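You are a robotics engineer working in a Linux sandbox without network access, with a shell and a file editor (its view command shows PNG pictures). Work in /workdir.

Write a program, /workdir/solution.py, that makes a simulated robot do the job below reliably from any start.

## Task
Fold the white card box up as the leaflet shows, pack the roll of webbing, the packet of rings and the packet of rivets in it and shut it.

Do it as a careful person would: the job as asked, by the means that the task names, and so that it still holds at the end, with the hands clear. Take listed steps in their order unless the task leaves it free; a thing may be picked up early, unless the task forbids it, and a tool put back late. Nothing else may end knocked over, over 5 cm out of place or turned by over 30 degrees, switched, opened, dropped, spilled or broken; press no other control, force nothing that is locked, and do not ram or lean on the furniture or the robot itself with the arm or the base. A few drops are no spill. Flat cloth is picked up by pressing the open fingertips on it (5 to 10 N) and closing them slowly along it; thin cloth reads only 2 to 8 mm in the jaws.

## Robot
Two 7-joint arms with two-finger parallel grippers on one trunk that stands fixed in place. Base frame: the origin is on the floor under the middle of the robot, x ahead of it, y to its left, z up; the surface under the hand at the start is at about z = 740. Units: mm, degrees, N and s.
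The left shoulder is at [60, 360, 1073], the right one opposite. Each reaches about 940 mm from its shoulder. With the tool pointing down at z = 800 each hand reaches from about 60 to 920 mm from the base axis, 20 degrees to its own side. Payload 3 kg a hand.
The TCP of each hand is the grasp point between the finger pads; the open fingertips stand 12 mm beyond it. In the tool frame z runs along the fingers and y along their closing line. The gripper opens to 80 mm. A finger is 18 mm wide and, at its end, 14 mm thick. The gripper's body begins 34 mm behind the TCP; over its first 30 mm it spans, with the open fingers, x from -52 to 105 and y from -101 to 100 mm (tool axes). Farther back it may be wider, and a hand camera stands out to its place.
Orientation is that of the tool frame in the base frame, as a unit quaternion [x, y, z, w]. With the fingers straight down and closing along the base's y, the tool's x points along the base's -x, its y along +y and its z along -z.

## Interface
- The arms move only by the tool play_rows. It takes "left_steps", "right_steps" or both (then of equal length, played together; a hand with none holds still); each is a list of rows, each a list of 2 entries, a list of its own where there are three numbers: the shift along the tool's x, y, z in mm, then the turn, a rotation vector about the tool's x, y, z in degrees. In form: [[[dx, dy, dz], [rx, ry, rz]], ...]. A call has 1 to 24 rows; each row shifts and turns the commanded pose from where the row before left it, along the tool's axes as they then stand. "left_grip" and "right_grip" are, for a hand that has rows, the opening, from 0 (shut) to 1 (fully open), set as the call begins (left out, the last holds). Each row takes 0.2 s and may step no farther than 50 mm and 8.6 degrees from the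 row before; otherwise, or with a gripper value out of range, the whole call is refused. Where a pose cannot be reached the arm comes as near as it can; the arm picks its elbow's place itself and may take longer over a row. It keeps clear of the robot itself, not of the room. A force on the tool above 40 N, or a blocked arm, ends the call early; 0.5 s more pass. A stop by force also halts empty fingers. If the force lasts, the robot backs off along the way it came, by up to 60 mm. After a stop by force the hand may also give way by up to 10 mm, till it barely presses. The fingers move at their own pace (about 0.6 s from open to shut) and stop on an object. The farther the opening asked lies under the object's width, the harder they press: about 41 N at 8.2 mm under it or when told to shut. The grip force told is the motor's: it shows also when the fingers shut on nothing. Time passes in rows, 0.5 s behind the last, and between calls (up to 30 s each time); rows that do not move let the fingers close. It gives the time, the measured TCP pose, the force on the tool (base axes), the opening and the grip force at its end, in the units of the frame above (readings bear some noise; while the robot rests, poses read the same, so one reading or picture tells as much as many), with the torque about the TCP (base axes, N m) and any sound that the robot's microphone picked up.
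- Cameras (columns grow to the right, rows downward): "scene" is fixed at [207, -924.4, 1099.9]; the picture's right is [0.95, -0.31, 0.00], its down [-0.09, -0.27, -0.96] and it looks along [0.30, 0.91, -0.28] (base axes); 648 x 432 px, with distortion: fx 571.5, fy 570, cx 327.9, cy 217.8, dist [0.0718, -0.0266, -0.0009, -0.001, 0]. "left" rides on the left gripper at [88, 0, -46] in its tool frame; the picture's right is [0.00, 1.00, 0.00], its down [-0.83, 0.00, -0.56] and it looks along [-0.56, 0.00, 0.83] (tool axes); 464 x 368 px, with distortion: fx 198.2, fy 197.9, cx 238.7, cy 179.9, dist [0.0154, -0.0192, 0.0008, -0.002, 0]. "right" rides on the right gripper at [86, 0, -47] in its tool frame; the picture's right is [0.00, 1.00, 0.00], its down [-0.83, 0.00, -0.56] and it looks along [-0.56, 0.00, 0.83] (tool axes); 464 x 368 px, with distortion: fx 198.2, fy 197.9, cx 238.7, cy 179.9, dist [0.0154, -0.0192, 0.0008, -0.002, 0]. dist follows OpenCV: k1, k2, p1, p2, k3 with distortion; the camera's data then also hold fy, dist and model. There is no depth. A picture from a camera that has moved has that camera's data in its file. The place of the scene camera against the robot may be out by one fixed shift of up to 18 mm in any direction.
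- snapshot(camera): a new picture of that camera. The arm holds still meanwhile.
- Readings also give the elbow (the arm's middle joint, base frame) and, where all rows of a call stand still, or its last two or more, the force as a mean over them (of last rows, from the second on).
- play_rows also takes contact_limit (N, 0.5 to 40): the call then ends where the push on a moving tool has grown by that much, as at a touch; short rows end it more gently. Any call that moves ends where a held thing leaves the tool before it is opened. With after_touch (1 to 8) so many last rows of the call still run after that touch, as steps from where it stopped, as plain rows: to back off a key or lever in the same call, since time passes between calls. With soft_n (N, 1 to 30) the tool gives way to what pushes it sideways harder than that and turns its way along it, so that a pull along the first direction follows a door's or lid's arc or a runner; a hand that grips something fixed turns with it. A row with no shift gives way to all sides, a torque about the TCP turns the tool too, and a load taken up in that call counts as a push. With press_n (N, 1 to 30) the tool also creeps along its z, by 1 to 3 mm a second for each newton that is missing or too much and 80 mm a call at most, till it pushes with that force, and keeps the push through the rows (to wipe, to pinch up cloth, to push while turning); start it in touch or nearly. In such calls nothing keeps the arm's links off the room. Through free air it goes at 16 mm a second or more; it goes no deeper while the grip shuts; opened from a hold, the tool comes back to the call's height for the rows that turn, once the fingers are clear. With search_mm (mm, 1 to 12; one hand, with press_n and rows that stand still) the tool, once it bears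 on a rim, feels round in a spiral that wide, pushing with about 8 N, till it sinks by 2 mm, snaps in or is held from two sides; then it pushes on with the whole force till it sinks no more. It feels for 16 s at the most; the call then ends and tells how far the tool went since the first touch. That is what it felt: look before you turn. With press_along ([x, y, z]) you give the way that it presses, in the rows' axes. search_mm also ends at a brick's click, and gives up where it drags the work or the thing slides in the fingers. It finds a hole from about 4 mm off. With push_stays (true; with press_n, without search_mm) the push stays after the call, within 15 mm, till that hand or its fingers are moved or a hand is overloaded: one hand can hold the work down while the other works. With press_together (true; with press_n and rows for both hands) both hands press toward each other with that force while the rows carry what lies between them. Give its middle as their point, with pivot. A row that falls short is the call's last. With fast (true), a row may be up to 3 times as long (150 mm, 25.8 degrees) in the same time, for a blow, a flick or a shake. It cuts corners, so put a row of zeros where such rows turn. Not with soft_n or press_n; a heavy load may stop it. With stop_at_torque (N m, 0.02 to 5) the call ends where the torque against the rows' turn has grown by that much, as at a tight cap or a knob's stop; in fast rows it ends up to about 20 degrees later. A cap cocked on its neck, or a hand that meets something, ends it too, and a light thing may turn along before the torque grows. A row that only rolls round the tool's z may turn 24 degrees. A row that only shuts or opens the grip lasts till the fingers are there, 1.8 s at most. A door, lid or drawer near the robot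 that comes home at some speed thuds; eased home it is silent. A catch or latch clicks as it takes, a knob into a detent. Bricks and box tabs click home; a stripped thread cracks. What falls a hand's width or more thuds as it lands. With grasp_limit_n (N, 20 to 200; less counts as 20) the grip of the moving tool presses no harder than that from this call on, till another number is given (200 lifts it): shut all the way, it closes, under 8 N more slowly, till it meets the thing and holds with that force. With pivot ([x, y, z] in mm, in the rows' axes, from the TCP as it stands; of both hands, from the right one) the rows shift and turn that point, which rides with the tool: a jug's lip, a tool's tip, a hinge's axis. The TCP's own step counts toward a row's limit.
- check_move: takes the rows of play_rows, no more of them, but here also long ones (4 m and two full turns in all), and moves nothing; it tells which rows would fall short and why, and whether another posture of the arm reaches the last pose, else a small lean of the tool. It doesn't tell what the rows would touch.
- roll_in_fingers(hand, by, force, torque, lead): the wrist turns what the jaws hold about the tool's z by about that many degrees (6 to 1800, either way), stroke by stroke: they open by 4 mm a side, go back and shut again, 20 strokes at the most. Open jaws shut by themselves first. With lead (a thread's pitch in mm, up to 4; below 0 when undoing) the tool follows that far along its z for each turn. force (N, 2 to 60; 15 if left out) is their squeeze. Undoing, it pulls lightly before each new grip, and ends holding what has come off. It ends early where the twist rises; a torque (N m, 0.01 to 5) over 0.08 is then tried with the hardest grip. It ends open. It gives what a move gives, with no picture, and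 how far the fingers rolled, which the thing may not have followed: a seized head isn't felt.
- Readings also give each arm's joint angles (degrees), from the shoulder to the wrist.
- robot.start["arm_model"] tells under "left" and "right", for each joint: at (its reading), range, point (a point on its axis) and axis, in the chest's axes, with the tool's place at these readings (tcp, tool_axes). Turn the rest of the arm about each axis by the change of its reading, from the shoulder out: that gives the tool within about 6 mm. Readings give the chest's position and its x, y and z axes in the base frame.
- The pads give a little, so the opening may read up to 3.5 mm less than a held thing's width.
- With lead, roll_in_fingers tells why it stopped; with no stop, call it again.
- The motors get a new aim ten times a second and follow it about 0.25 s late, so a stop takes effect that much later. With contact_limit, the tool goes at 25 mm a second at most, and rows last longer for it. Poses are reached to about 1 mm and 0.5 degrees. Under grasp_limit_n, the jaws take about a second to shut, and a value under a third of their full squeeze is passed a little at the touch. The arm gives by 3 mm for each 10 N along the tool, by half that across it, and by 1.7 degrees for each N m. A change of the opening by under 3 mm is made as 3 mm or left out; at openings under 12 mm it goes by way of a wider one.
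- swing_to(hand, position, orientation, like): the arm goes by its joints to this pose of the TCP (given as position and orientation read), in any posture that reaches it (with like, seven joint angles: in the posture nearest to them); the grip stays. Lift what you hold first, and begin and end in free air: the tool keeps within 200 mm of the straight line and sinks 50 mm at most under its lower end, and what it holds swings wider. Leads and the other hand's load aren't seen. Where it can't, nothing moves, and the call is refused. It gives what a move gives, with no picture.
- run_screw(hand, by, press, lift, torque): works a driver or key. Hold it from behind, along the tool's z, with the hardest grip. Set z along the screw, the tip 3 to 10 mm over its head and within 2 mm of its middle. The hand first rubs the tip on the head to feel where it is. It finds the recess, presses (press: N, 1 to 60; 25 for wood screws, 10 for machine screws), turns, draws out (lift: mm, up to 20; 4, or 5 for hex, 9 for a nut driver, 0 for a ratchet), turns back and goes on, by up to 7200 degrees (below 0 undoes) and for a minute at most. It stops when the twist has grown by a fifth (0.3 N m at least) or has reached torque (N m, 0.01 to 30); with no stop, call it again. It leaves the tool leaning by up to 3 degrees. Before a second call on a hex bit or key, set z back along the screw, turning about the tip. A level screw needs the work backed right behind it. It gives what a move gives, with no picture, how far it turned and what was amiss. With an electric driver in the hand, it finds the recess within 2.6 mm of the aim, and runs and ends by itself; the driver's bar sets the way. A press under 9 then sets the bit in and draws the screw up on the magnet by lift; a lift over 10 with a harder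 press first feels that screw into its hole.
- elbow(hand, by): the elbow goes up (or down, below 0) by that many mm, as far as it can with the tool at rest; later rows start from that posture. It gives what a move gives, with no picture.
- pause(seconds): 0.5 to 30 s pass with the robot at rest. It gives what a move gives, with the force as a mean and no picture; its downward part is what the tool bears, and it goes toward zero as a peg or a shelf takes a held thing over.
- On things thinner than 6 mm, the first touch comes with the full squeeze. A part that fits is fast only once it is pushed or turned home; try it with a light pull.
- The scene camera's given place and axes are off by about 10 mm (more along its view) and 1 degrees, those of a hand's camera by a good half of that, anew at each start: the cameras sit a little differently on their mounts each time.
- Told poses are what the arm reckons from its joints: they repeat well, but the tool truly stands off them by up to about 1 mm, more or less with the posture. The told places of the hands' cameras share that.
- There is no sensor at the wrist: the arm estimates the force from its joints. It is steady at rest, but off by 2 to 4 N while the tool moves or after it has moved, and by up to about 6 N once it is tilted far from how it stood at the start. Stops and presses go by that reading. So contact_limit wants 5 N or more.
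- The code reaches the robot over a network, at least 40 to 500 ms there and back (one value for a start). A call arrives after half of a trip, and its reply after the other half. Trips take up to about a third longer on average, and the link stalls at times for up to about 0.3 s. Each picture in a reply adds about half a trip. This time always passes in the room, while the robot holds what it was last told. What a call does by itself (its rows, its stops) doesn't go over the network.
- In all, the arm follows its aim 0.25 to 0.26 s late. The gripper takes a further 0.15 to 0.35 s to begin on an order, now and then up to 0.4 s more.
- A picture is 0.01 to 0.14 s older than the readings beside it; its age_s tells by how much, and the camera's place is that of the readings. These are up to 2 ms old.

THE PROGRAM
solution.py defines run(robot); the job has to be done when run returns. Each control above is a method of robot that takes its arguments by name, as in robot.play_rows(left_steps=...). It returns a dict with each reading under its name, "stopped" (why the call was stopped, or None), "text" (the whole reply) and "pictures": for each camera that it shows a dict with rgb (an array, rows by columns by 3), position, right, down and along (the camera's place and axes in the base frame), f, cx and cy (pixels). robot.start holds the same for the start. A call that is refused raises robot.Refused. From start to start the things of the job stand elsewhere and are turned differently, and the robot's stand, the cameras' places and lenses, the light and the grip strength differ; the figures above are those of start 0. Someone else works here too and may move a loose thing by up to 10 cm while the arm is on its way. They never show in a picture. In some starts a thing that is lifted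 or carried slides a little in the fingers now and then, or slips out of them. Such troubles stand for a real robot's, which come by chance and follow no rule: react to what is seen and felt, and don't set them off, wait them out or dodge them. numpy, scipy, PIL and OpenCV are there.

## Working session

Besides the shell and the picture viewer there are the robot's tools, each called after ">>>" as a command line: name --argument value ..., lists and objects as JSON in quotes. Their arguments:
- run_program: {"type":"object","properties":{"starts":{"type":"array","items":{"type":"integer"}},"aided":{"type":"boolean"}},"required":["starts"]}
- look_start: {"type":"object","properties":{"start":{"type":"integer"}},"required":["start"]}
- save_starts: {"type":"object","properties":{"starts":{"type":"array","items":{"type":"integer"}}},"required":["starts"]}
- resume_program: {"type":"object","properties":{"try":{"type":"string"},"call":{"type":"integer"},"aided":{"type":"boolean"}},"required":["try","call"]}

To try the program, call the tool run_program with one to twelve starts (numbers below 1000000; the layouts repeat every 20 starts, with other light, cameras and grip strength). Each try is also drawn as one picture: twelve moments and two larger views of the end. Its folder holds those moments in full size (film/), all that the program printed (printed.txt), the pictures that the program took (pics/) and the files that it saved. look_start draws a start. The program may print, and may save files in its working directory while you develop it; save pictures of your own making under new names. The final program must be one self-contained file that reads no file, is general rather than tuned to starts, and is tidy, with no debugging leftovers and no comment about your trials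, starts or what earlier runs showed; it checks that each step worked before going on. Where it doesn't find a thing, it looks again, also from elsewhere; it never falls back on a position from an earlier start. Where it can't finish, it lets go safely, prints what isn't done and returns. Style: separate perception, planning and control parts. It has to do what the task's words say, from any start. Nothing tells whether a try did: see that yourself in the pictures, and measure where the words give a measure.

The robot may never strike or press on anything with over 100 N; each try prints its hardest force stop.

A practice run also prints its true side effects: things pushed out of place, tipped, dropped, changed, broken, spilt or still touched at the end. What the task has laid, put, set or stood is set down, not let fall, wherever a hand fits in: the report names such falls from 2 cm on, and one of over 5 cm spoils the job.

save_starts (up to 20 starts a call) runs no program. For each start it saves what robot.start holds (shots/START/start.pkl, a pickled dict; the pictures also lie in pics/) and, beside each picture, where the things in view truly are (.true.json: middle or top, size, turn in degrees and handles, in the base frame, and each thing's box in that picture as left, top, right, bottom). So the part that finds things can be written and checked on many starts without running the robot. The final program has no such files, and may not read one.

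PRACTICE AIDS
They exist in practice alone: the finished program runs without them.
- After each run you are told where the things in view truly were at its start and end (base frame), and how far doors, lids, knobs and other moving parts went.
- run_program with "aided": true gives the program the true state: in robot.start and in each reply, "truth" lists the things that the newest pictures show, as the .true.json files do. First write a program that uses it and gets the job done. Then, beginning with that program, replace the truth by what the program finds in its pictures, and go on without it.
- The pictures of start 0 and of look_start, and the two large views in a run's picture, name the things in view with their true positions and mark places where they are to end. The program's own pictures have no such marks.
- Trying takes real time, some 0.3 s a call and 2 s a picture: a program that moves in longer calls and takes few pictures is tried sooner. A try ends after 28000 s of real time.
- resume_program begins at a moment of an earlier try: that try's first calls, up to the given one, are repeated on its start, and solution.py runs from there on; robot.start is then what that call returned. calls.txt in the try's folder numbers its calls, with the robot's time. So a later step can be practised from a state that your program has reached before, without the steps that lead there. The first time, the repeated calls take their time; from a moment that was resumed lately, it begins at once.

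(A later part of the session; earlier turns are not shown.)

```bash
cd /workdir; cat src/f_job.py src/g_run.py
```

```text
# ======================================================================================
# The job
# ======================================================================================

def succeeds(what, action):
    try:
        action()
    except Trouble as trouble:
        print(f"{what}: {trouble}")
        return False
    return True


class Job:
    def __init__(self, robot):
        self.rig = Rig(robot)
        self.box = None
        self.site = None
        self.stations = {}
        self.doubted = None
        self.is_shut = False
        self.places = {}
        self.packed = set()

    def persist(self, what, done, act, recover, tries=4):
        """Act, draw back and look, till the looks tell that it is done."""
        for _ in range(tries):
            if done():
                return
            if not succeeds(what, act) or not done():
                if not any(succeeds(what, recover) for _ in range(3)):
                    break
        if not done():
            raise GiveUp(f"no success in {what}")

    # ---- looking

    def survey_views(self, x):
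        rig = self.rig
        goals = {hand: Frame().pose([x, 300 * outward(hand), 380], 180, (12, 0)) for hand in HANDS}
        rig.play({hand: [at_height(rig.aim[hand], max(rig.aim[hand][2], 300)), goals[hand]] for hand in HANDS},
                 {hand: WIDE_OPEN for hand in HANDS})
        return [rig.look(hand) for hand in HANDS]

    def survey(self):
        """Find the blank, learn how the cameras sit from views all round it, and map the table."""
        rig = self.rig
        for hand in HANDS:
            rig.fix_aim(hand)
            rig.mounts[hand][:] = 0
        views = []
        for x in SURVEY_XS:
            views += self.survey_views(x)
            box = find_blank(views) if len(views) > 2 else None
            if box:
                break
        else:
            raise Trouble("the flat box is not to be seen")
        if abs(box.frame.yaw) > 90:
            rig.mirror_frame()
            for view in views:
                view.mirror()
            box = Box(Frame(box.frame.x, -box.frame.y, wrap(180 - box.frame.yaw)))

        middle = np.clip(box.frame.to_work([0, 70]), [400, -120], [600, 120])
        for hand in HANDS:
            rig.move(other(hand), [away_pose(other(hand))])
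            for turn in (90, 0) if hand == LEFT else (270, 360):
                ahead = np.array([cos(turn), sin(turn)]) * (0 if turn % 180 == 0 else 50)
                rig.move(hand, [view_pose(middle + ahead, turn, 290)])
                views.append(rig.look(hand))
            rig.move(hand, [away_pose(hand)])
        box, agreed = fit_box(views, box, mounts=list(rig.mounts.values()), reaches=(12, 7, 3, 2))
        if agreed < 0.6:
            raise Trouble("the pictures of the flat box disagree")
        self.box = box
        self.note_goods(views)
        self.site = Site(views, box, list(self.places.values()))
        self.stations = choose_stations(self.site)

    def find_work(self):
        self.persist("finding the flat box", lambda: self.site is not None, self.survey, lambda: None, tries=3)

    def note_goods(self, views):
        for goods in GOODS:
            seen = [s for s in (find_goods(view, goods) for view in views) if s]
            if seen:
                self.places[goods] = min(seen, key=lambda s: s.misfit)

    def search(self, goods):
        """Look into the box and over the table for a thing whose place is not known."""
        if goods not in self.places:
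            self.note_goods([self.view_from_above(0, CLOSE_VIEW_HEIGHT)])
        for x in SURVEY_XS:
            if goods not in self.places:
                self.stand_back()
                self.note_goods(self.survey_views(x))
        if goods not in self.places:
            raise Trouble(f"the {goods.name} is not to be seen")

    def rest(self, hand):
        rig = self.rig
        if hand in rig.inexact or not np.allclose(rig.aim[hand], rest_pose(hand)):
            try:
                rig.lift_off(hand)
                rig.travel(hand, rest_pose(hand))
            except Stopped as stop:
                if "robot's body" in str(stop):
                    rig.unfold(hand)
                raise
            rig.straighten(hand)

    def stand_back(self):
        """The hand that is at work and farthest out goes first."""
        for hand in sorted(HANDS, key=lambda hand: (self.rig.aim[hand][2] > AWAY_HEIGHT, -self.rig.aim[hand][0])):
            self.rest(hand)

    def withdraw(self):
        """Leave with the hands clear of the work."""
        if self.stations:
            any(succeeds("drawing the hands back", self.stand_back) for _ in range(3))

    def view_from_above(self, y, height=VIEW_HEIGHT):
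        rig, frame = self.rig, self.box.frame
        place = frame.to_work([-10, y])
        hand = LEFT if place[1] > 0 else RIGHT
        self.stand_back()
        rig.travel(hand, view_pose(np.minimum(place, [620, 1e3]), 180 + frame.yaw, height), height=height)
        return rig.look(hand)

    def inspect(self, y=0.0, unknowns=()):
        """See where the box lies and how the given creases stand; if need be from elsewhere.  A tipped tray may have rocked back."""
        if self.box.tipped and ROCKER_STATES not in unknowns:
            unknowns = [ROCKER_STATES, *unknowns]
        for shift, height in ((0, VIEW_HEIGHT), (110, VIEW_HEIGHT + 70), (-110, VIEW_HEIGHT + 70)):
            view = self.view_from_above(y + shift, height)
            box = track_box(view, self.box, unknowns)
            if box:
                self.box = box
                return self.note_goods([view])
        raise Trouble("the box is not to be seen")

    def inspect_crease(self, crease, guesses):
        """Seen from its hinge's side, a panel raised a little looks like a flat one: then look from beyond its edge."""
        self.inspect(np.clip(crease.hinge.y, -20, 230), [guesses])
        if sum(map(self.box.angle, guesses[0].keys() & {crease.name, *FRONT_CREASES})) < 45:
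            x, y = self.box.frame.carry(crease.hinge).to_work([crease.depth + 80, 0])
            self.stand_back()
            pose = view_pose([np.clip(x, 230, 760), y], turn_for(crease.hand, 0 if x > 560 else 180), VIEW_HEIGHT)
            self.rig.travel(crease.hand, pose, height=VIEW_HEIGHT)
            self.box = track_box(self.rig.look(crease.hand), self.box, [guesses]) or self.box
            note('second look', {k: round(self.box.angle(k)) for k in guesses[0]})

    def confirm_box(self, hand):
        """Make sure that nobody has moved the box.  A doubt that the next look from above does not bear out is dropped."""
        frame, doubted, self.doubted = self.box.frame, self.doubted, None
        if doubted is None or frame.distance(doubted) > 4:
            seen, agreed = fit_box([self.rig.look(hand)], self.box, self.box.loose, reaches=(6, 3))
            note('approach', round(agreed, 2), seen.frame.origin - frame.origin, round(seen.frame.yaw - frame.yaw, 1))
            least, most = (0.2, 9) if self.rig.holds_something(hand) else (0.35, 5)
            if agreed < least or frame.distance(seen.frame) > most:
                self.doubted = frame
                raise Trouble("the box seems to have moved")

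    def approach(self, hand, pose, gap):
        self.stand_back()
        self.rig.travel(hand, at_height(pose, max(pose[2], TRAVEL_HEIGHT)), gap)
        self.confirm_box(hand)

    def hold(self, hand, prop):
        self.approach(hand, prop.over(self.box.frame, 0), prop.gap)
        self.rig.bear_down(hand, prop, self.box.frame)

    # ---- the goods

    def obstacles(self, goods):
        """What stands up from the table beside this thing."""
        raised = [corners for corners in self.box.slabs().values() if corners[..., 2].max() > 10]
        return raised + [sighting.corners() for neighbour, sighting in self.places.items() if neighbour is not goods]

    def make_room(self, hand, pose):
        """Draw the box aside where its raised lid keeps the hand from a thing."""
        if self.box.loose and not within_walls(self.box, pose):
            refuge = choose_refuge(self.site, self.box, hand, pose)
            if refuge.distance(self.box.frame) > 1:
                self.drag(refuge)
                self.inspect()
                raise Trouble("it lay too close to the lid")

    def pick(self, goods):
        """Look closely, take the thing across its width and make sure of it.  Gives the hand and the sighting."""
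        rig = self.rig
        self.search(goods)
        sighting = self.places.pop(goods)
        self.packed.discard(goods)
        hand = hand_for(sighting.frame)
        self.rest(other(hand))
        for _ in range(3):
            turn, opening = plan_grasp(self.site, hand, sighting, self.obstacles(goods))
            self.make_room(hand, grasp_pose(sighting, turn))
            rig.travel(hand, Frame().pose(np.r_[sighting.frame.origin[:2], TRAVEL_HEIGHT], turn), WIDE_OPEN)
            before, sighting = sighting, find_goods(rig.look(hand), goods)
            if sighting is None:
                raise Trouble(f"the {goods.name} is no longer there")
            if sighting.frame.distance(before.frame) < 15:
                break
        if not sighting.goods.round:
            turn += wrap(sighting.frame.yaw - turn, 180)
        floor = CARD if within_walls(self.box, sighting.frame.origin) else 0.0

        def pose(z):
            return Frame().pose(np.r_[sighting.frame.origin[:2], floor + z], turn)

        rig.move(hand, [pose(TRAVEL_HEIGHT - 30)], opening)
        rig.move(hand, [pose(max(WALL_TOP if floor else 0, sighting.goods.height) + 12)])
        tilt = abs(attitude(uncramped(hand, pose(0)))[2, 1])
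        if rig.touch(hand, [pose(max(grasp_height(sighting.goods), 3 + tilt * (opening / 2 + FINGER_THICKNESS)))], 12):
            raise Trouble(f"the fingers came down on something beside the {goods.name}")
        rig.grip(hand, 0, rows=6)
        note('picked', goods.name, rig.gap(hand), sighting.goods.width, sighting.frame, round(sighting.misfit, 1))
        if abs(rig.gap(hand) + 1 - sighting.goods.width) > 5:
            rig.grip(hand, opening)
            raise Trouble(f"the fingers missed the {goods.name}")
        return hand, sighting

    def let_go(self, hand, goods):
        """Open the fingers.  The roll's soft rim may cling to one, so the hand rises a little and looks."""
        rig, pose, width = self.rig, self.rig.aim[hand], self.rig.gap(hand)
        if not goods.round:
            return rig.grip(hand, width + 11)
        for turn in (15, -15, 30, -30):
            rig.grip(hand, WIDE_OPEN)
            before = rig.look(hand)
            rig.move(hand, [shifted(pose, [0, 0, 16])], mm=8)
            if not rides_along(goods, before, rig.look(hand)):
                return
            rig.move(hand, [pose, pose + [0, 0, 0, turn, 0, 0]], mm=4)
            rig.grip(hand, width + 2)
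        raise GiveUp(f"the {goods.name} clings to a finger")

    def set_down(self, hand, goods, goal):
        """Lower the thing till it bears, wherever it now sits in the fingers, and let go."""
        self.rig.move(hand, [shifted(goal, [0, 0, 13])], mm=15)
        self.rig.touch(hand, [shifted(goal, [0, 0, -1.5])], 7)
        self.let_go(hand, goods)

    def transfer(self, goods, choose_goal, before_lowering=None):
        """Carry a thing to a pose.  If that goes wrong while it is still held, it is put back."""
        rig = self.rig
        hand, sighting = self.pick(goods)
        start, goal = rig.aim[hand], choose_goal(hand, sighting)
        if within_walls(self.box, start) and within_walls(self.box, goal) and abs(goal[3] - start[3]) < 25:
            way, before_lowering = [shifted(pose, [0, 0, 26]) for pose in (start, goal)], None
        else:
            way = plan_carry(self.site, self.box, hand, sighting.goods, start, goal, self.obstacles(goods))
            note('carry', np.array([[*self.box.frame.to_local(p[:2]), p[2] - start[2]] for p in way[::3]]).round().astype(int).tolist())
        try:
            rig.move(hand, way, mm=20)
            if abs(rig.gap(hand) + 1 - sighting.goods.width) > 5:
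                raise Trouble(f"the {goods.name} has slipped out")
            if before_lowering:
                before_lowering(hand)
            self.set_down(hand, goods, goal)
        except Trouble:
            if rig.holds_something(hand):
                rig.travel(hand, shifted(start, [0, 0, 20]))
                self.set_down(hand, goods, start)
            raise
        rig.lift_off(hand)
        self.note_goods([rig.look(hand)])

    def park(self, goods, ground):
        def spot(hand, sighting):
            place = choose_parking(self.site, sighting, ground, self.obstacles(goods))
            return Frame().pose(place + [0, 0, grasp_height(sighting.goods)], self.rig.aim[hand][3])

        self.transfer(goods, spot)

    def clear_ground(self, frames, more=()):
        ground = needed_ground(frames, self.stations) + list(more)

        def aside(goods):
            sighting = self.places.get(goods)
            return goods in self.packed or (sighting is not None and not in_the_way(self.site, sighting, ground))

        def look_again(goods):
            self.stand_back()
            self.search(goods)

        for goods in GOODS:
            self.persist(f"moving the {goods.name} aside", lambda: aside(goods),
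                         lambda: self.park(goods, ground), lambda: look_again(goods))

    def is_packed(self, goods):
        """It has to lie well in the box, and to have been set down there rather than lost from the fingers."""
        return goods in self.packed and goods in self.places and well_packed(self.box, self.places[goods])

    def pack(self, goods):
        def berth(hand, sighting):
            return self.box.frame.pose(goods.berth.origin + [0, 0, CARD + grasp_height(sighting.goods)], 180)

        def put_in():
            self.transfer(goods, berth, self.confirm_box)
            self.packed.add(goods)

        self.persist(f"packing the {goods.name}", lambda: self.is_packed(goods), put_in, self.inspect, tries=8)

    def check_packing(self):
        """A last look into the box before the lid hides what is in it."""
        self.places.clear()
        for goods in GOODS:
            self.search(goods)
            self.pack(goods)

    # ---- the blank

    def push(self, goal):
        rig, push = self.rig, Push(self.box.frame, goal)
        self.clear_ground(push.places(), [push.fingers()])
        self.approach(push.hand, push.pose(-10, 0), WIDE_OPEN)
        rig.travel(push.hand, push.pose(-10, 6))
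        z = rig.skim(push.hand, lambda height: push.pose(-10, height), 0.0, 1.4)
        self.box = Box(push.places()[-1])
        rig.move(push.hand, [push.pose(np.linalg.norm(push.shift), z)], mm=6)
        rig.move(push.hand, [push.pose(np.linalg.norm(push.shift) - 5, z + 8)])

    def draw_in_blank(self):
        goal = choose_first_place(self.site, self.box.frame)
< truncated lines 331-338 >
... wall, and back out along the fingers afterwards."""
        rig = self.rig
        self.approach(hand, backed(grip, 82), 44)
        try:
            rig.move(hand, [grip], mm=20)
            with rig.pinching(hand, "side wall", 45, 44):
                fine('held')
                yield
        finally:
            fine('free')
            rig.move(hand, [backed(rig.aim[hand], 45)], mm=15)

    def drag(self, place):
        frames, tilt = plan_slide(self.site, self.box.frame, place), self.box.angle("base")
        hand = RIGHT if self.box.loose else hand_for(Frame(y=frames[0].y + frames[-1].y))
        grips = [wall_grip(frame, tilt) if self.box.loose else middle_grip(hand, frame) for frame in frames]
        with self.holding_wall(hand, grips[0]):
            self.box = replace(self.box, frame=place)
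            self.rig.move(hand, [shifted(grip, [0, 0, 1.5]) for grip in grips] + grips[-1:], mm=8, degrees=2)

    def slide(self, place):
        self.clear_ground(plan_slide(self.site, self.box.frame, place))
        self.drag(place)

    def settle(self, place):
        def placed():
            frame = self.box.frame
            return frame.distance(place) < 15 and abs(frame.yaw - place.yaw) < 4

        self.persist("sliding the box into place", placed, lambda: self.slide(place), self.inspect)
        self.clear_ground([self.box.frame])

    # ---- folding

    def take_stand(self, crease, pose, gap):
        """One hand holds the card, the other comes to a pose; the one that the other's forearm passes over goes first."""
        if crease.holder.elbow_drop:
            self.approach(crease.hand, pose, gap)
            self.rig.travel(crease.hand, pose, gap)
            self.rig.bear_down(other(crease.hand), crease.holder, self.box.frame)
        else:
            self.hold(other(crease.hand), crease.holder)
            self.rig.travel(crease.hand, pose, gap)

    def bite(self, crease, angle):
        """Feel for the flat panel's top and edge, and lift it by that edge.  Gives its hinge as felt."""
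        rig, hand, depth = self.rig, crease.hand, crease.depth
        above = 8 + depth * sin(max(angle, 0))
        hinge = self.box.frame.carry(crease.hinge)

        def pose(reach, z):
            return bite_pose(crease, hinge, reach, z)

        self.take_stand(crease, pose(depth - 18, above), 0)
        rig.work(hand, [pose(depth - 18, 0.3)], mm=2)
        hinge = replace(hinge, z=rig.lowest_tip(hand) - CARD + 0.2)
        if abs(hinge.z) > 2.2:
            raise Trouble(f"the {crease.name} does not lie where it was seen")
        rig.move(hand, [pose(depth - 18, above), pose(depth + 4, above), pose(depth + 4, 2.4)], mm=10)
        z = rig.skim(hand, lambda height: pose(depth + 3, height), hinge.z, 0.9)
        rig.work(hand, [pose(depth - BITE, (z + 0.8) / 2)], mm=1.5)
        resisted = (rig.lag(hand) @ hinge.axes)[0]
        note(f'bite {crease.name} dz {hinge.z:.2f} z {z:.1f} then {rig.lowest_tip(hand) - hinge.z:.1f} resisted {resisted:.1f}')
        if not 1.5 < resisted < BITE + 3:
            raise Trouble(f"the fingers did not meet the edge of the {crease.name}")
        hinge = hinge.carry(Frame(resisted - BITE + BITE_GIVE))
        arc, away = plan_bite(crease, hinge)
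        rig.move(hand, arc)
        left = rig.lag(hand) @ hinge.axes @ [cos(crease.bite_to), 0, sin(crease.bite_to)]
        note(f'   left {left:.1f}')
        rig.work(hand, away, mm=10)
        if left < 1.5:
            raise Trouble(f"the {crease.name} slipped off the finger")
        return hinge

    def stroke(self, crease, peak):
        rig, hand, angle = self.rig, crease.hand, self.box.angle(crease.name)
        hinge = self.bite(crease, angle) if angle < BITE_BELOW else self.box.frame.carry(crease.hinge)
        way_in, over, way_out = plan_stroke(crease, hinge, angle, peak)
        if angle >= BITE_BELOW:
            self.take_stand(crease, way_in[0], 0)
        rig.move(hand, way_in)
        rig.work(hand, over)
        peek('peak')
        rig.wait(crease.dwell)
        rig.work(hand, way_out)

    def fold(self, crease, prepare=None):
        name, least = crease.name, crease.least
        peaks = []

        def act():
            if prepare:
                prepare()
            angle = self.box.angle(name)
            peak = min(peaks[-1] + least + 2 - angle, 172) if peaks and angle > least - 15 else crease.peak
            self.stroke(crease, peak)
            peaks.append(peak)

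        ears = family([name])[1:]
        guesses = [{name: a, **{ear: min(0, 150 - 2 * a) for ear in ears}} for a in range(0, 104, 3)]
        self.persist(f"folding the {name}", lambda: self.box.angle(name) >= least, act,
                     lambda: self.inspect_crease(crease, guesses), tries=5)

    def fold_first_side(self):
        self.fold(first_crease(self.box.frame))

    def sweep_ear(self, sign, end):
        rig, hand = self.rig, EAR_HAND[end]
        self.hold(other(hand), EAR_HOLDER[end])
        way_in, sweep = plan_ear(self.box.frame, sign, end)
        rig.travel(hand, way_in[0], WIDE_OPEN)
        rig.move(hand, way_in[1:])
        rig.work(hand, sweep, mm=25)

    def fold_ear(self, sign, end):
        name = ear_name(sign, end)
        unknowns = [[{part(sign, "side"): a} for a in range(66, 94, 3)], [{name: a} for a in range(-32, 112, 4)]]
        self.persist(f"turning the {name} in", lambda: self.box.angle(name) >= EAR_REST,
                     lambda: self.sweep_ear(sign, end), lambda: self.inspect(0, unknowns))

    def pinch_walls(self, roll):
        """With the palm lightly on the rim, bring the tabs over their slots by the lightest pinch that does it."""
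        rig = self.rig
        for pinch in (8, 7, 6, 5):
            rig.work(RIGHT, [rig.aim[RIGHT]] * 3, 15)
            rig.work(RIGHT, [roll.astride(0)], mm=4)
            rig.work(RIGHT, [roll.astride(2), *[roll.astride(4)] * 8], pinch)
            fine(f'pinch {pinch}')
            roll.centre(rig.lag(RIGHT))
            if rig.gap(RIGHT) < DOUBLE_WALL + 0.2:
                break
        return pinch

    def press_rim(self, roll, pinch):
        """The palm presses the tabs home.  The pads that guide the walls also brake them, so the jaws ease and shut by turns."""
        rig, depth = self.rig, 9.0
        rig.work(RIGHT, [roll.astride(depth)], mm=1)
        for force in (24, 27, 29, 31):
            while rig.load(RIGHT) < force and depth < 20 and not self.latched():
                depth += np.clip((force - rig.load(RIGHT)) / 2.8, 0.6, 2)
                rig.work(RIGHT, [roll.astride(depth)], mm=0.7)
            fine('latch pre')
            rig.work(RIGHT, [roll.astride(depth, 1.5)] * 6 + [roll.astride(depth + 1, 1.5)] * 6, pinch + 3.1)
            fine('latch open')
            if self.latched():
                break
            rig.work(RIGHT, [roll.astride(depth)] * 6, pinch)
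            fine('latch shut')
        rig.work(RIGHT, [roll.astride(3)], mm=3)

    def latched(self):
        return self.rig.clicks >= 2

    def latch(self, roll, caught):
        for pose, gap in roll.pinching(caught):
            self.rig.work(RIGHT, [(self.rig.aim[RIGHT] + pose) / 2, pose, pose], gap)
        fine('pinched')
        if not DOUBLE_WALL - 2 < self.rig.gap(RIGHT) < 2.5 * DOUBLE_WALL:
            raise Trouble("the walls are not between the fingers")
        for _ in range(3):
            self.press_rim(roll, self.pinch_walls(roll))
            if self.latched():
                return
        raise Trouble("the tabs do not click home")

    def front_stands(self):
        return self.box.angle("front wall") > 80 and self.box.angle("rim") > 35

    def follow(self, way, gap):
        """Come down beside the front wall, then work it."""
        self.rig.move(RIGHT, way[:1], gap)
        self.rig.move(RIGHT, way[1:2])
        self.rig.work(RIGHT, way[2:], mm=4)

    def raise_front(self, roll):
        """The front wall's crease is the stiffest: bend it first, holding the inner wall as a handle."""
        rig, start = self.rig, max(0.0, self.box.angle("front wall"))
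        self.follow(roll.reaching(start), roll.GAP)
        fine('reached')
        with rig.pinching(RIGHT, "inner wall", 35, roll.GAP):
            fine('held')
            rig.work(RIGHT, roll.lifting(start, roll.LIFT))
            fine('lifted')
            rig.wait(4)
            rig.work(RIGHT, roll.lifting(roll.LIFT, roll.RELEASE))
            fine('back')
        rig.move(RIGHT, [shifted(rig.aim[RIGHT], [0, 0, 55])], mm=12)
        fine('free')

    def roll_front(self):
        """Go on from however far the front wall and the inner wall are raised."""
        rig, raised = self.rig, sum(map(self.box.angle, FRONT_CREASES))
        caught = raised > 145 and not self.front_stands()
        if raised < BITE_BELOW:
            roll = FrontRoll(self.bite(INNER_WALL, raised))
        else:
            roll = FrontRoll(self.box.frame.carry(INNER_WALL.hinge))
            self.take_stand(INNER_WALL, roll.rolling()[0], roll.GAP)
        if self.front_stands():
            self.follow(roll.straddling(), roll.GAP)
        elif caught:
            self.follow(roll.catching(), WIDE_OPEN)
        else:
            if self.box.angle("front wall") < 28:
                self.raise_front(roll)
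            self.follow(roll.rolling(), roll.GAP)
        fine('rolled')
        if not self.front_stands():
            rig.clicks = 0
        try:
            self.latch(roll, caught)
        finally:
            rig.work(RIGHT, [rig.aim[RIGHT]] * 5, WIDE_OPEN)

    def fold_front(self):
        guesses = [dict(zip(FRONT_CREASES, angles)) for angles in FRONT_STATES]
        self.persist("locking the front wall", lambda: self.front_stands() and self.latched(),
                     self.roll_front, lambda: self.inspect_crease(INNER_WALL, guesses))
        self.box = self.box.bent({**guesses[-1], FAR_SIDE.name: 89, NEAR_SIDE.name: 89})

    def inspect_rocker(self):
        self.inspect(110, [ROCKER_STATES])

    def tip(self, stages):
        """Tip the tray about the back wall's crease to one angle after another, and stay at each for its time."""
        frame, now = self.box.frame, (self.box.angle("base"), 0)
        self.rig.headroom = TIPPED_HEADROOM
        with self.holding_wall(RIGHT, wall_grip(frame, *now)):
            self.rig.move(LEFT, [away_pose(LEFT)])
            for *goal, dwell in stages:
                self.rig.work(RIGHT, tipping(frame, now, goal))
                fine('tipped')
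                self.rig.wait(dwell)
                now = goal

    def raise_back_wall(self):
        """Bend its crease with the tray as the lever: the lid stays on the table, which then backs the wings and the flap."""
        if not self.box.tipped:
            self.settle(self.stations[TIPPING])
        self.persist("raising the back wall", lambda: self.box.tipped,
                     lambda: self.tip(TIPPING_UP), self.inspect_rocker)

    def fold_on_lid(self, crease, station):
        self.fold(crease, lambda: (self.raise_back_wall(), self.settle(self.stations[station])))

    def set_tray_down(self):
        self.persist("setting the tray down", lambda: self.box.loose == ["back wall"], lambda: self.tip(TIPPING_DOWN), self.inspect_rocker)

    def lid_angle(self):
        return sum(map(self.box.angle, LID_CREASES))

    def lay_lid_over(self, way):
        """One hand holds the box by its rim while the other brings the lid over; then it steers the flap in."""
        rig = self.rig
        rig.bear_down(RIGHT, RIM_HOLDER, self.box.frame)
        raising = way.raising()
        rig.travel(LEFT, raising[0], 0, LID_HEADROOM)
        rig.work(LEFT, raising[1:], mm=7)
        peek('raised')
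        rig.work(RIGHT, [rig.let_up(RIGHT), way.tucking(-108)], mm=8)
        rig.work(LEFT, way.lowering(52, 72))
        peek('72')
        rig.work(RIGHT, [way.tucking(-71.5)], mm=4)
        peek('pushed')
        rig.work(LEFT, way.lowering(72, 78.5))
        peek('tucked')
        rig.move(RIGHT, [way.tucking(-125)], mm=10)

    def close_lid(self):
        rig, way = self.rig, LidWay(self.box)
        self.stand_back()
        try:
            if self.lid_angle() < 165:
                self.lay_lid_over(way)
            else:
                rig.travel(LEFT, way.pushing(90, 78.5, 89), 0)
            for pose in way.lowering(78.5, 93):
                rig.work(LEFT, [pose])
                if rig.lag(LEFT)[2] > 5:
                    raise Trouble("something keeps the lid from going down")
            peek('down')
            rig.wait(20)
            rig.move(LEFT, [shifted(rig.aim[LEFT], [0, 0, 30])], mm=4)
        finally:
            rig.headroom = LID_HEADROOM

    def inspect_lid(self):
        self.inspect(60, [[dict(zip(LID_CREASES, angles)) for angles in LID_STATES]])

    def check_shut(self):
        """A lid that looks shut from high up is looked at again from close by."""
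        shut = fit_shut(self.view_from_above(0), self.box)
        self.is_shut = bool(shut and fit_shut(self.view_from_above(0, CLOSE_VIEW_HEIGHT), shut))
        peek('lid seen')
        if not self.is_shut:
            self.inspect_lid()

    def shut(self):
        self.persist("shutting the lid", lambda: self.is_shut, self.close_lid, self.check_shut)


def steps(job):
    """The job in order.  Before each step the box is brought to the place for that work, unless it lies there."""
    def at(station, action, *arguments):
        return lambda: (job.settle(job.stations[station]), action(*arguments))

    return [
        ("finding the box", job.find_work),
        ("drawing the box within reach", job.draw_in_blank),
        ("folding the near side", job.fold_first_side),
        ("folding the far side", at(FAR_TRAY_WORK, job.fold, FAR_SIDE)),
        *((f"turning the {ear_name(sign, end)} in", at(station, job.fold_ear, sign, end))
          for sign, station in ((FAR, FAR_TRAY_WORK), (NEAR, NEAR_WORK)) for end in (FRONT, BACK)),
        ("locking the front wall", at(NEAR_WORK, job.fold_front)),
        ("raising the back wall", job.raise_back_wall),
        *((f"folding the {crease.name}", partial(job.fold_on_lid, crease, station))
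          for crease, station in ((FAR_WING, FAR_WING_WORK), (NEAR_WING, NEAR_WORK), (FLAP, NEAR_WORK))),
        ("setting the tray down", at(PACKING, job.set_tray_down)),
        *((f"packing the {goods.name}", at(PACKING, job.pack, goods)) for goods in GOODS),
        ("checking the packing", job.check_packing),
        ("shutting the lid", at(PACKING, job.shut)),
    ]


def run(robot):
    job = Job(robot)
    plan = steps(job)
    for number, (_, action) in enumerate(plan):
        try:
            action()
        except (GiveUp, Trouble) as failure:
            print(f"Gave up: {failure}.  Not done: {', '.join(name for name, _ in plan[number:])}.")
            break
    else:
        print("The box is folded, packed and shut.")
    job.withdraw()
```

```bash
cd /workdir; cat src/a_base.py src/e_control.py; cat dev/t11.py; cat dev/sub.py; cat dev/lg.sh
```

```text
"""Fold a card mailer box, pack three things in it and shut it.

Everything is reckoned in the work frame: the base frame with z counted from the table, mirrored
when needed so that the lid lies on the side of the hand called LEFT.  A hand's pose is the vector
[x, y, z, turn, lean_x, lean_y]: the TCP, the bearing of the tool's x (the camera's side) and the
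lean of the hand's back.  Units are mm, degrees and N.
"""
import re
from contextlib import contextmanager
from dataclasses import dataclass, field, replace
from functools import partial
from itertools import product

import cv2
import numpy as np
from scipy import ndimage
from scipy.optimize import least_squares
from scipy.spatial.transform import Rotation

# ======================================================================================
# Geometry
# ======================================================================================

LEFT, RIGHT = "left", "right"
HANDS = (LEFT, RIGHT)
TABLE_Z = 740.0
TIP, PALM = np.array([0.0, 0.0, 12.0]), np.array([0.0, 0.0, -34.0])
FINGER_WIDTH, FINGER_THICKNESS, WIDE_OPEN = 18.0, 14.0, 80.0
SHOULDER = {LEFT: np.array([60.0, 360.0]), RIGHT: np.array([60.0, -360.0])}
SHOULDER_HEIGHT, WRIST_BEHIND_TCP = 333.0, 207.0
LEAST_TURN = {LEFT: -80.0, RIGHT: 80.0}


def sin(degrees):
    return np.sin(np.radians(degrees))


def cos(degrees):
    return np.cos(np.radians(degrees))


def heading(degrees):
    return np.array([cos(degrees), sin(degrees)])


def bearing(vector):
    return np.degrees(np.arctan2(vector[1], vector[0]))


def unit(vector):
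    return np.asarray(vector, float) / np.linalg.norm(vector)


def wrap(degrees, period=360.0):
    return (degrees + period / 2) % period - period / 2


def rotation(vector):
    return Rotation.from_rotvec(np.radians(vector)).as_matrix()


def attitude(pose):
    """The tool's axes, as columns, at a pose."""
    turn, lean_x, lean_y = pose[3:]
    return rotation([-lean_y, lean_x, 0]) @ rotation([0, 0, turn - 180]) @ np.diag([-1.0, 1, -1])


def tool_point(pose, point=TIP):
    return pose[:3] + attitude(pose) @ point


def shifted(pose, shift):
    return pose + np.r_[shift, 0, 0, 0]


def at_height(pose, z):
    return np.r_[pose[:2], z, pose[3:]]


def leant(pose, lean):
    """The pose leant farther, about the fingertips."""
    turned = pose + np.r_[0, 0, 0, 0, lean]
    return shifted(turned, tool_point(pose) - tool_point(turned))


def densify(ways, mm, degrees):
    """Cut ways of equal length, each beginning where its hand stands, into short steps that keep pace."""
    moments = np.swapaxes(ways, 0, 1)
    poses = []
    for start, step in zip(moments, np.diff(moments, axis=0)):
        size = max(np.linalg.norm(step[:, :3], axis=1).max() / mm, 1.05 * np.linalg.norm(step[:, 3:], axis=1).max() / degrees)
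        count = max(1, int(np.ceil(size - 1e-6)))
        poses += [start + step * k / count for k in range(1, count + 1)]
    return np.swapaxes(poses, 0, 1)


def other(hand):
    return LEFT if hand == RIGHT else RIGHT


def turn_for(hand, direction):
    """The wrist turn that gives this bearing within the hand's range."""
    return LEAST_TURN[hand] + (direction - LEAST_TURN[hand]) % 360


@dataclass(frozen=True)
class Frame:
    """A place on or over the table and a turn about the vertical."""
    x: float = 0.0
    y: float = 0.0
    yaw: float = 0.0
    z: float = 0.0

    @property
    def origin(self):
        return np.array([self.x, self.y, self.z])

    @property
    def axes(self):
        return rotation([0, 0, self.yaw])

    def to_work(self, points):
        points = np.asarray(points, float)
        n = points.shape[-1]
        return points @ self.axes[:n, :n].T + self.origin[:n]

    def to_local(self, points):
        points = np.asarray(points, float)
        n = points.shape[-1]
        return (points - self.origin[:n]) @ self.axes[:n, :n]

    def distance(self, frame):
        return np.linalg.norm(self.origin - frame.origin)

    def carry(self, inner):
        """A frame that is given within this one, in work coordinates."""
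        x, y, z = self.to_work(inner.origin)
        return Frame(x, y, self.yaw + inner.yaw, z)

    def pose(self, place, turn, lean=(0, 0), point=TIP):
        """The hand's pose that puts a point of the tool at a place, all given in this frame."""
        pose = np.r_[0, 0, 0, turn + self.yaw, self.axes[:2, :2] @ np.asarray(lean, float)]
        pose[:3] = self.to_work(place) - attitude(pose) @ np.asarray(point, float)
        return pose


class Trouble(Exception):
    """A step did not go as planned; it may be tried again after a new look."""


class GiveUp(Exception):
    """The job cannot be finished."""


# ======================================================================================
# Control
# ======================================================================================

class Stopped(Trouble):
    """A move ended early; `rest` holds, for each hand, the poses that it did not reach."""

    def __init__(self, reason, rest):
        super().__init__(reason)
        self.rest = rest


class Rig:
    """The two arms and their cameras, in the work frame."""

    def __init__(self, robot):
        self.robot = robot
        self.reply = robot.start
        self.mirror = 1
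        self.mounts = {hand: np.zeros(7) for hand in HANDS}
        self.aim = {hand: np.r_[0, 0, 0, 180.0, 0, 0] for hand in HANDS}
        self.bearing_down = {}
        self.inexact = set()
        self.clicks = 0
        self.headroom = TRAVEL_HEIGHT
        self._lose_aim(HANDS)

    # ---- readings

    def arm(self, hand):
        return hand if self.mirror > 0 else other(hand)

    @property
    def flip(self):
        return np.diag([1.0, self.mirror, 1.0])

    def reading(self, hand, name):
        return self.reply[f"{self.arm(hand)}_{name}"]

    def measured(self, hand):
        place = self.flip @ self.reading(hand, "position") - [0, 0, TABLE_Z]
        axes = self.flip @ Rotation.from_quat(self.reading(hand, "orientation")).as_matrix() @ self.flip
        back = -axes[:, 2]
        slant = np.hypot(*back[:2])
        lean = back[:2] / max(slant, 1e-9) * np.degrees(np.arctan2(slant, back[2]))
        turn = bearing(rotation([-lean[1], lean[0], 0]).T @ axes[:, 0])
        return np.r_[place, self.aim[hand][3] + wrap(turn - self.aim[hand][3]), lean]

    def lag(self, hand):
        """How far the hand stands off its aim: the arm is a spring, so this tells what it meets."""
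        return (self.measured(hand) - self.aim[hand])[:3]

    def load(self, hand):
        return self.reading(hand, "wrist_force")[2]

    def gap(self, hand):
        return self.reading(hand, "finger_gap")

    def holds_something(self, hand):
        return self.gap(hand) > 10 and self.reading(hand, "gripper_force") > 10

    def lowest_tip(self, hand):
        pose = self.measured(hand)
        return min(tool_point(pose, np.array([x, y, 12.0]))[2] for x in (-9, 9) for y in (-14, 14))

    def look(self, hand):
        arm = self.arm(hand)
        picture = self._ask(self.robot.snapshot, camera=arm)["pictures"][arm]
        return View(picture, self.measured(hand), self.gap(hand), self.mirror, self.mounts[arm])

    def mirror_frame(self):
        self.mirror = -self.mirror
        self.aim = {hand: self.aim[other(hand)] * [1, -1, 1, -1, 1, -1] + [0, 0, 0, 360, 0, 0] for hand in HANDS}
        self.inexact = {other(hand) for hand in self.inexact}

    # ---- moving

    def _lose_aim(self, hands):
        self.inexact |= set(hands)
        for hand in hands:
            self.aim[hand] = self.measured(hand)

    def _ask(self, method, **arguments):
        try:
            reply = method(**arguments)
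        except self.robot.Refused as refusal:
            raise Trouble(f"refused: {refusal}") from refusal
        self.clicks += sum(line.count("click") for line in reply["text"].splitlines() if "heard" in line)
        return reply

    def _call(self, method, **arguments):
        self.reply = self._ask(method, **arguments)

    def wait(self, seconds):
        if seconds:
            self._call(self.robot.pause, seconds=seconds)

    def _swing(self, hand, like):
        pose = self.aim[hand]
        self._call(self.robot.swing_to, hand=self.arm(hand), like=[float(angle) for angle in like],
                   position=(self.flip @ pose[:3] + [0, 0, TABLE_Z]).tolist(),
                   orientation=Rotation.from_matrix(self.flip @ attitude(pose) @ self.flip).as_quat().tolist())
        self.inexact.discard(hand)

    def fix_aim(self, hand):
        """Rows are relative; after a stop, tell the arm its pose outright so that both agree on it."""
        if hand in self.inexact:
            self._swing(hand, self.reading(hand, "joint angles"))

    def straighten(self, hand):
        """An elbow that has wandered sideways would bring the forearms together: stand it upright again."""
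        for _ in range(3):
            joints = self.reading(hand, "joint angles")
            self._swing(hand, [0, joints[1], 0, joints[3], 0, joints[5], 0])
            if abs(self.reading(hand, "joint angles")[4]) < 8:
                break

    def spread_elbow(self, hand, drop):
        """Swing the elbow out and down, which turns the forearm away from the other hand."""
        joints = np.array(self.reading(hand, "joint angles"))
        self._swing(hand, joints + (20 - joints[2]) * np.array([-1, 0, 1, 0, 0, 0, 0]))
        self._call(self.robot.elbow, hand=self.arm(hand), by=-drop)
        self._swing(hand, self.reading(hand, "joint angles"))

    def _rows(self, start, poses):
        rows = []
        for pose in poses:
            axes = attitude(start)
            turn = Rotation.from_matrix(self.flip @ axes.T @ attitude(pose) @ self.flip).as_rotvec(degrees=True)
            rows.append([(self.flip @ axes.T @ (pose - start)[:3]).tolist(), turn.tolist()])
            start = pose
        return rows

    def play(self, ways, gaps=None, mm=40.0, degrees=8.3, **options):
        """Take the hands through their poses together; raises Stopped where that ends early."""
        dense = densify([[self.aim[hand], *way] for hand, way in ways.items()], mm, degrees)
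        dense = densify([[self.aim[hand], *(uncramped(hand, pose) for pose in way)] for hand, way in zip(ways, dense)], 48, 8.9)
        ways = dict(zip(ways, dense))
        for first in range(0, dense.shape[1], 24):
            arguments = dict(options)
            for hand, way in ways.items():
                arguments[self.arm(hand) + "_steps"] = self._rows(self.aim[hand], way[first:first + 24])
                if (gaps or {}).get(hand) is not None:
                    arguments[self.arm(hand) + "_grip"] = float(np.clip(gaps[hand] / WIDE_OPEN, 0, 1))
            self._call(self.robot.play_rows, **arguments)
            for hand, way in ways.items():
                self.aim[hand] = way[first:first + 24][-1]
            short = re.search(r".*short by.*", self.reply["text"])
            if self.reply["stopped"] or short:
                reason = str(self.reply["stopped"] or short.group())
                self._lose_aim(HANDS if self.reply["stopped"] else ways)
                row = re.search(r"row (\d+)", reason)
                done = first + (int(row.group(1)) - 1 if row else 0)
                raise Stopped(reason, {hand: way[done:] for hand, way in ways.items()})

    def move(self, hand, way, gap=None, **options):
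        self.play({hand: way}, {hand: gap}, **options)

    def grip(self, hand, gap, rows=5, **options):
        self.move(hand, [self.aim[hand]] * rows, gap, **options)

    @contextmanager
    def pinching(self, hand, name, force, opening, thickness=CARD):
        """Hold a wall by its faces, and let go of it whatever happens."""
        try:
            self.work(hand, [self.aim[hand]] * 6, 0, grasp_limit_n=force)
            if not -2 < self.gap(hand) - thickness < 3.2:
                raise Trouble(f"the fingers missed the {name}")
            yield
        finally:
            self.grip(hand, opening, grasp_limit_n=200)

    def work(self, hand, way, gap=None, **options):
        """A move in touch with the card.  A jolt, or card that shifts in the jaws, slackens both arms: press anew and go on."""
        holder, jolts = other(hand), 0.0
        while True:
            try:
                if jolts and holder in self.bearing_down:
                    self.move(holder, [self.bearing_down[holder]], mm=2)
                return self.move(hand, way, gap, **options)
            except Stopped as stop:
                way = stop.rest.get(hand, way)
                jolts += 0.4 if "left the tool" in str(stop) else 1
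                if jolts >= 3:
                    raise

    def touch(self, hand, way, force, gap=None):
        """Move gently till something is met; tells whether it was."""
        try:
            self.move(hand, way, gap, mm=3, contact_limit=force)
        except Stopped:
            return True
        return False

    def skim(self, hand, pose_at, floor, height):
        """Bring the fingertips down to this height over the floor, as measured.  Gives the aim that it took."""
        aim = height
        for _ in range(6):
            self.work(hand, [pose_at(aim)], mm=0.5)
            excess = self.lowest_tip(hand) - floor - height
            if excess < 0.1:
                break
            aim -= min(0.6, excess + 0.2)
        return aim

    def travel(self, hand, goal, gap=None, height=0.0):
        """Up, across and down to a pose."""
        height = max(height, self.headroom)
        if hand in self.inexact:
            self.move(hand, [at_height(self.aim[hand], max(height, self.aim[hand][2]))])
            self.fix_aim(hand)
        start = self.aim[hand]
        if gap is not None or not np.allclose(start, goal, atol=0.01):
            self.move(hand, [at_height(start, max(height, start[2])), at_height(goal, max(height, goal[2])), goal], gap)

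    def bear_down(self, hand, prop, frame):
        """Press the fingertips on the card and leave them there."""
        if prop.elbow_drop:
            self.travel(hand, at_height(prop.over(frame, 0), TRAVEL_HEIGHT), prop.gap)
            self.spread_elbow(hand, prop.elbow_drop)
        self.travel(hand, prop.over(frame, 6), prop.gap)
        self.bearing_down[hand] = prop.aim(hand, frame)
        self.work(hand, [prop.over(frame, 0.5), self.bearing_down[hand]], mm=2)
        if not 0.25 * prop.depth < self.lag(hand)[2] < prop.depth + 5:
            raise Trouble("the fingers do not bear on the card")

    def let_up(self, hand):
        """Back out along the fingers."""
        self.bearing_down.pop(hand, None)
        return backed(self.aim[hand], 14)

    def lift_off(self, hand):
        """Back out and rise.  A hand that leans toward the robot stands up on the way, or the arm would fold into itself."""
        clear = self.let_up(hand)
        if self.aim[hand][2] < TRAVEL_HEIGHT - 1:
            top = at_height(clear, max(TRAVEL_HEIGHT, clear[2]))
            self.work(hand, [clear, leant(top, [max(0, -top[4]), 0])])

    def unfold(self, hand):
        """Free an arm that has come too near the robot's body."""
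        self.move(hand, [leant(self.aim[hand], 12 * unit(self.aim[hand][:2] - SHOULDER[hand]))])
from sites import *
for n in range(20):
    s,f,c=site(n); W=S.choose_stations(s); p=W[S.PACKING]; t=W[S.TIPPING]
    print(n,[(w.x,int(w.y),int(w.yaw)) for w in W.values()],'| lane support',s.support(p.to_work(S.LANE)).round(),'room',round(s.room(p.to_work(S.rim_points(S.PACKING.room[0]))).min()),'reach',[round(S.reach(h,p,x)) for h,x in S.PACKING.spots],[round(S.reach(h,t,x)) for h,x in S.TIPPING.spots])
def sub(f,a,b,n=1):
    s=open(f).read(); assert s.count(a)>=1,(f,a); open(f,'w').write(s.replace(a,b) if n==0 else s.replace(a,b,n))
def between(f,a,b,new):
    s=open(f).read(); i=s.index(a); k=s.index(b,i+1) if b else len(s); open(f,'w').write(s[:i]+new+s[k:])
A,B,V,P,C,J,G=['/workdir/src/'+n+'.py' for n in('a_base','b_model','c_percept','d_plan','e_control','f_job','g_run')]
#!/bin/bash
cd /workdir; for d in $(ls -d runs/* | tail -${1:-1}); do echo "== $d"; grep -v -e straighten -e '  ->' $d/log.txt; done
```

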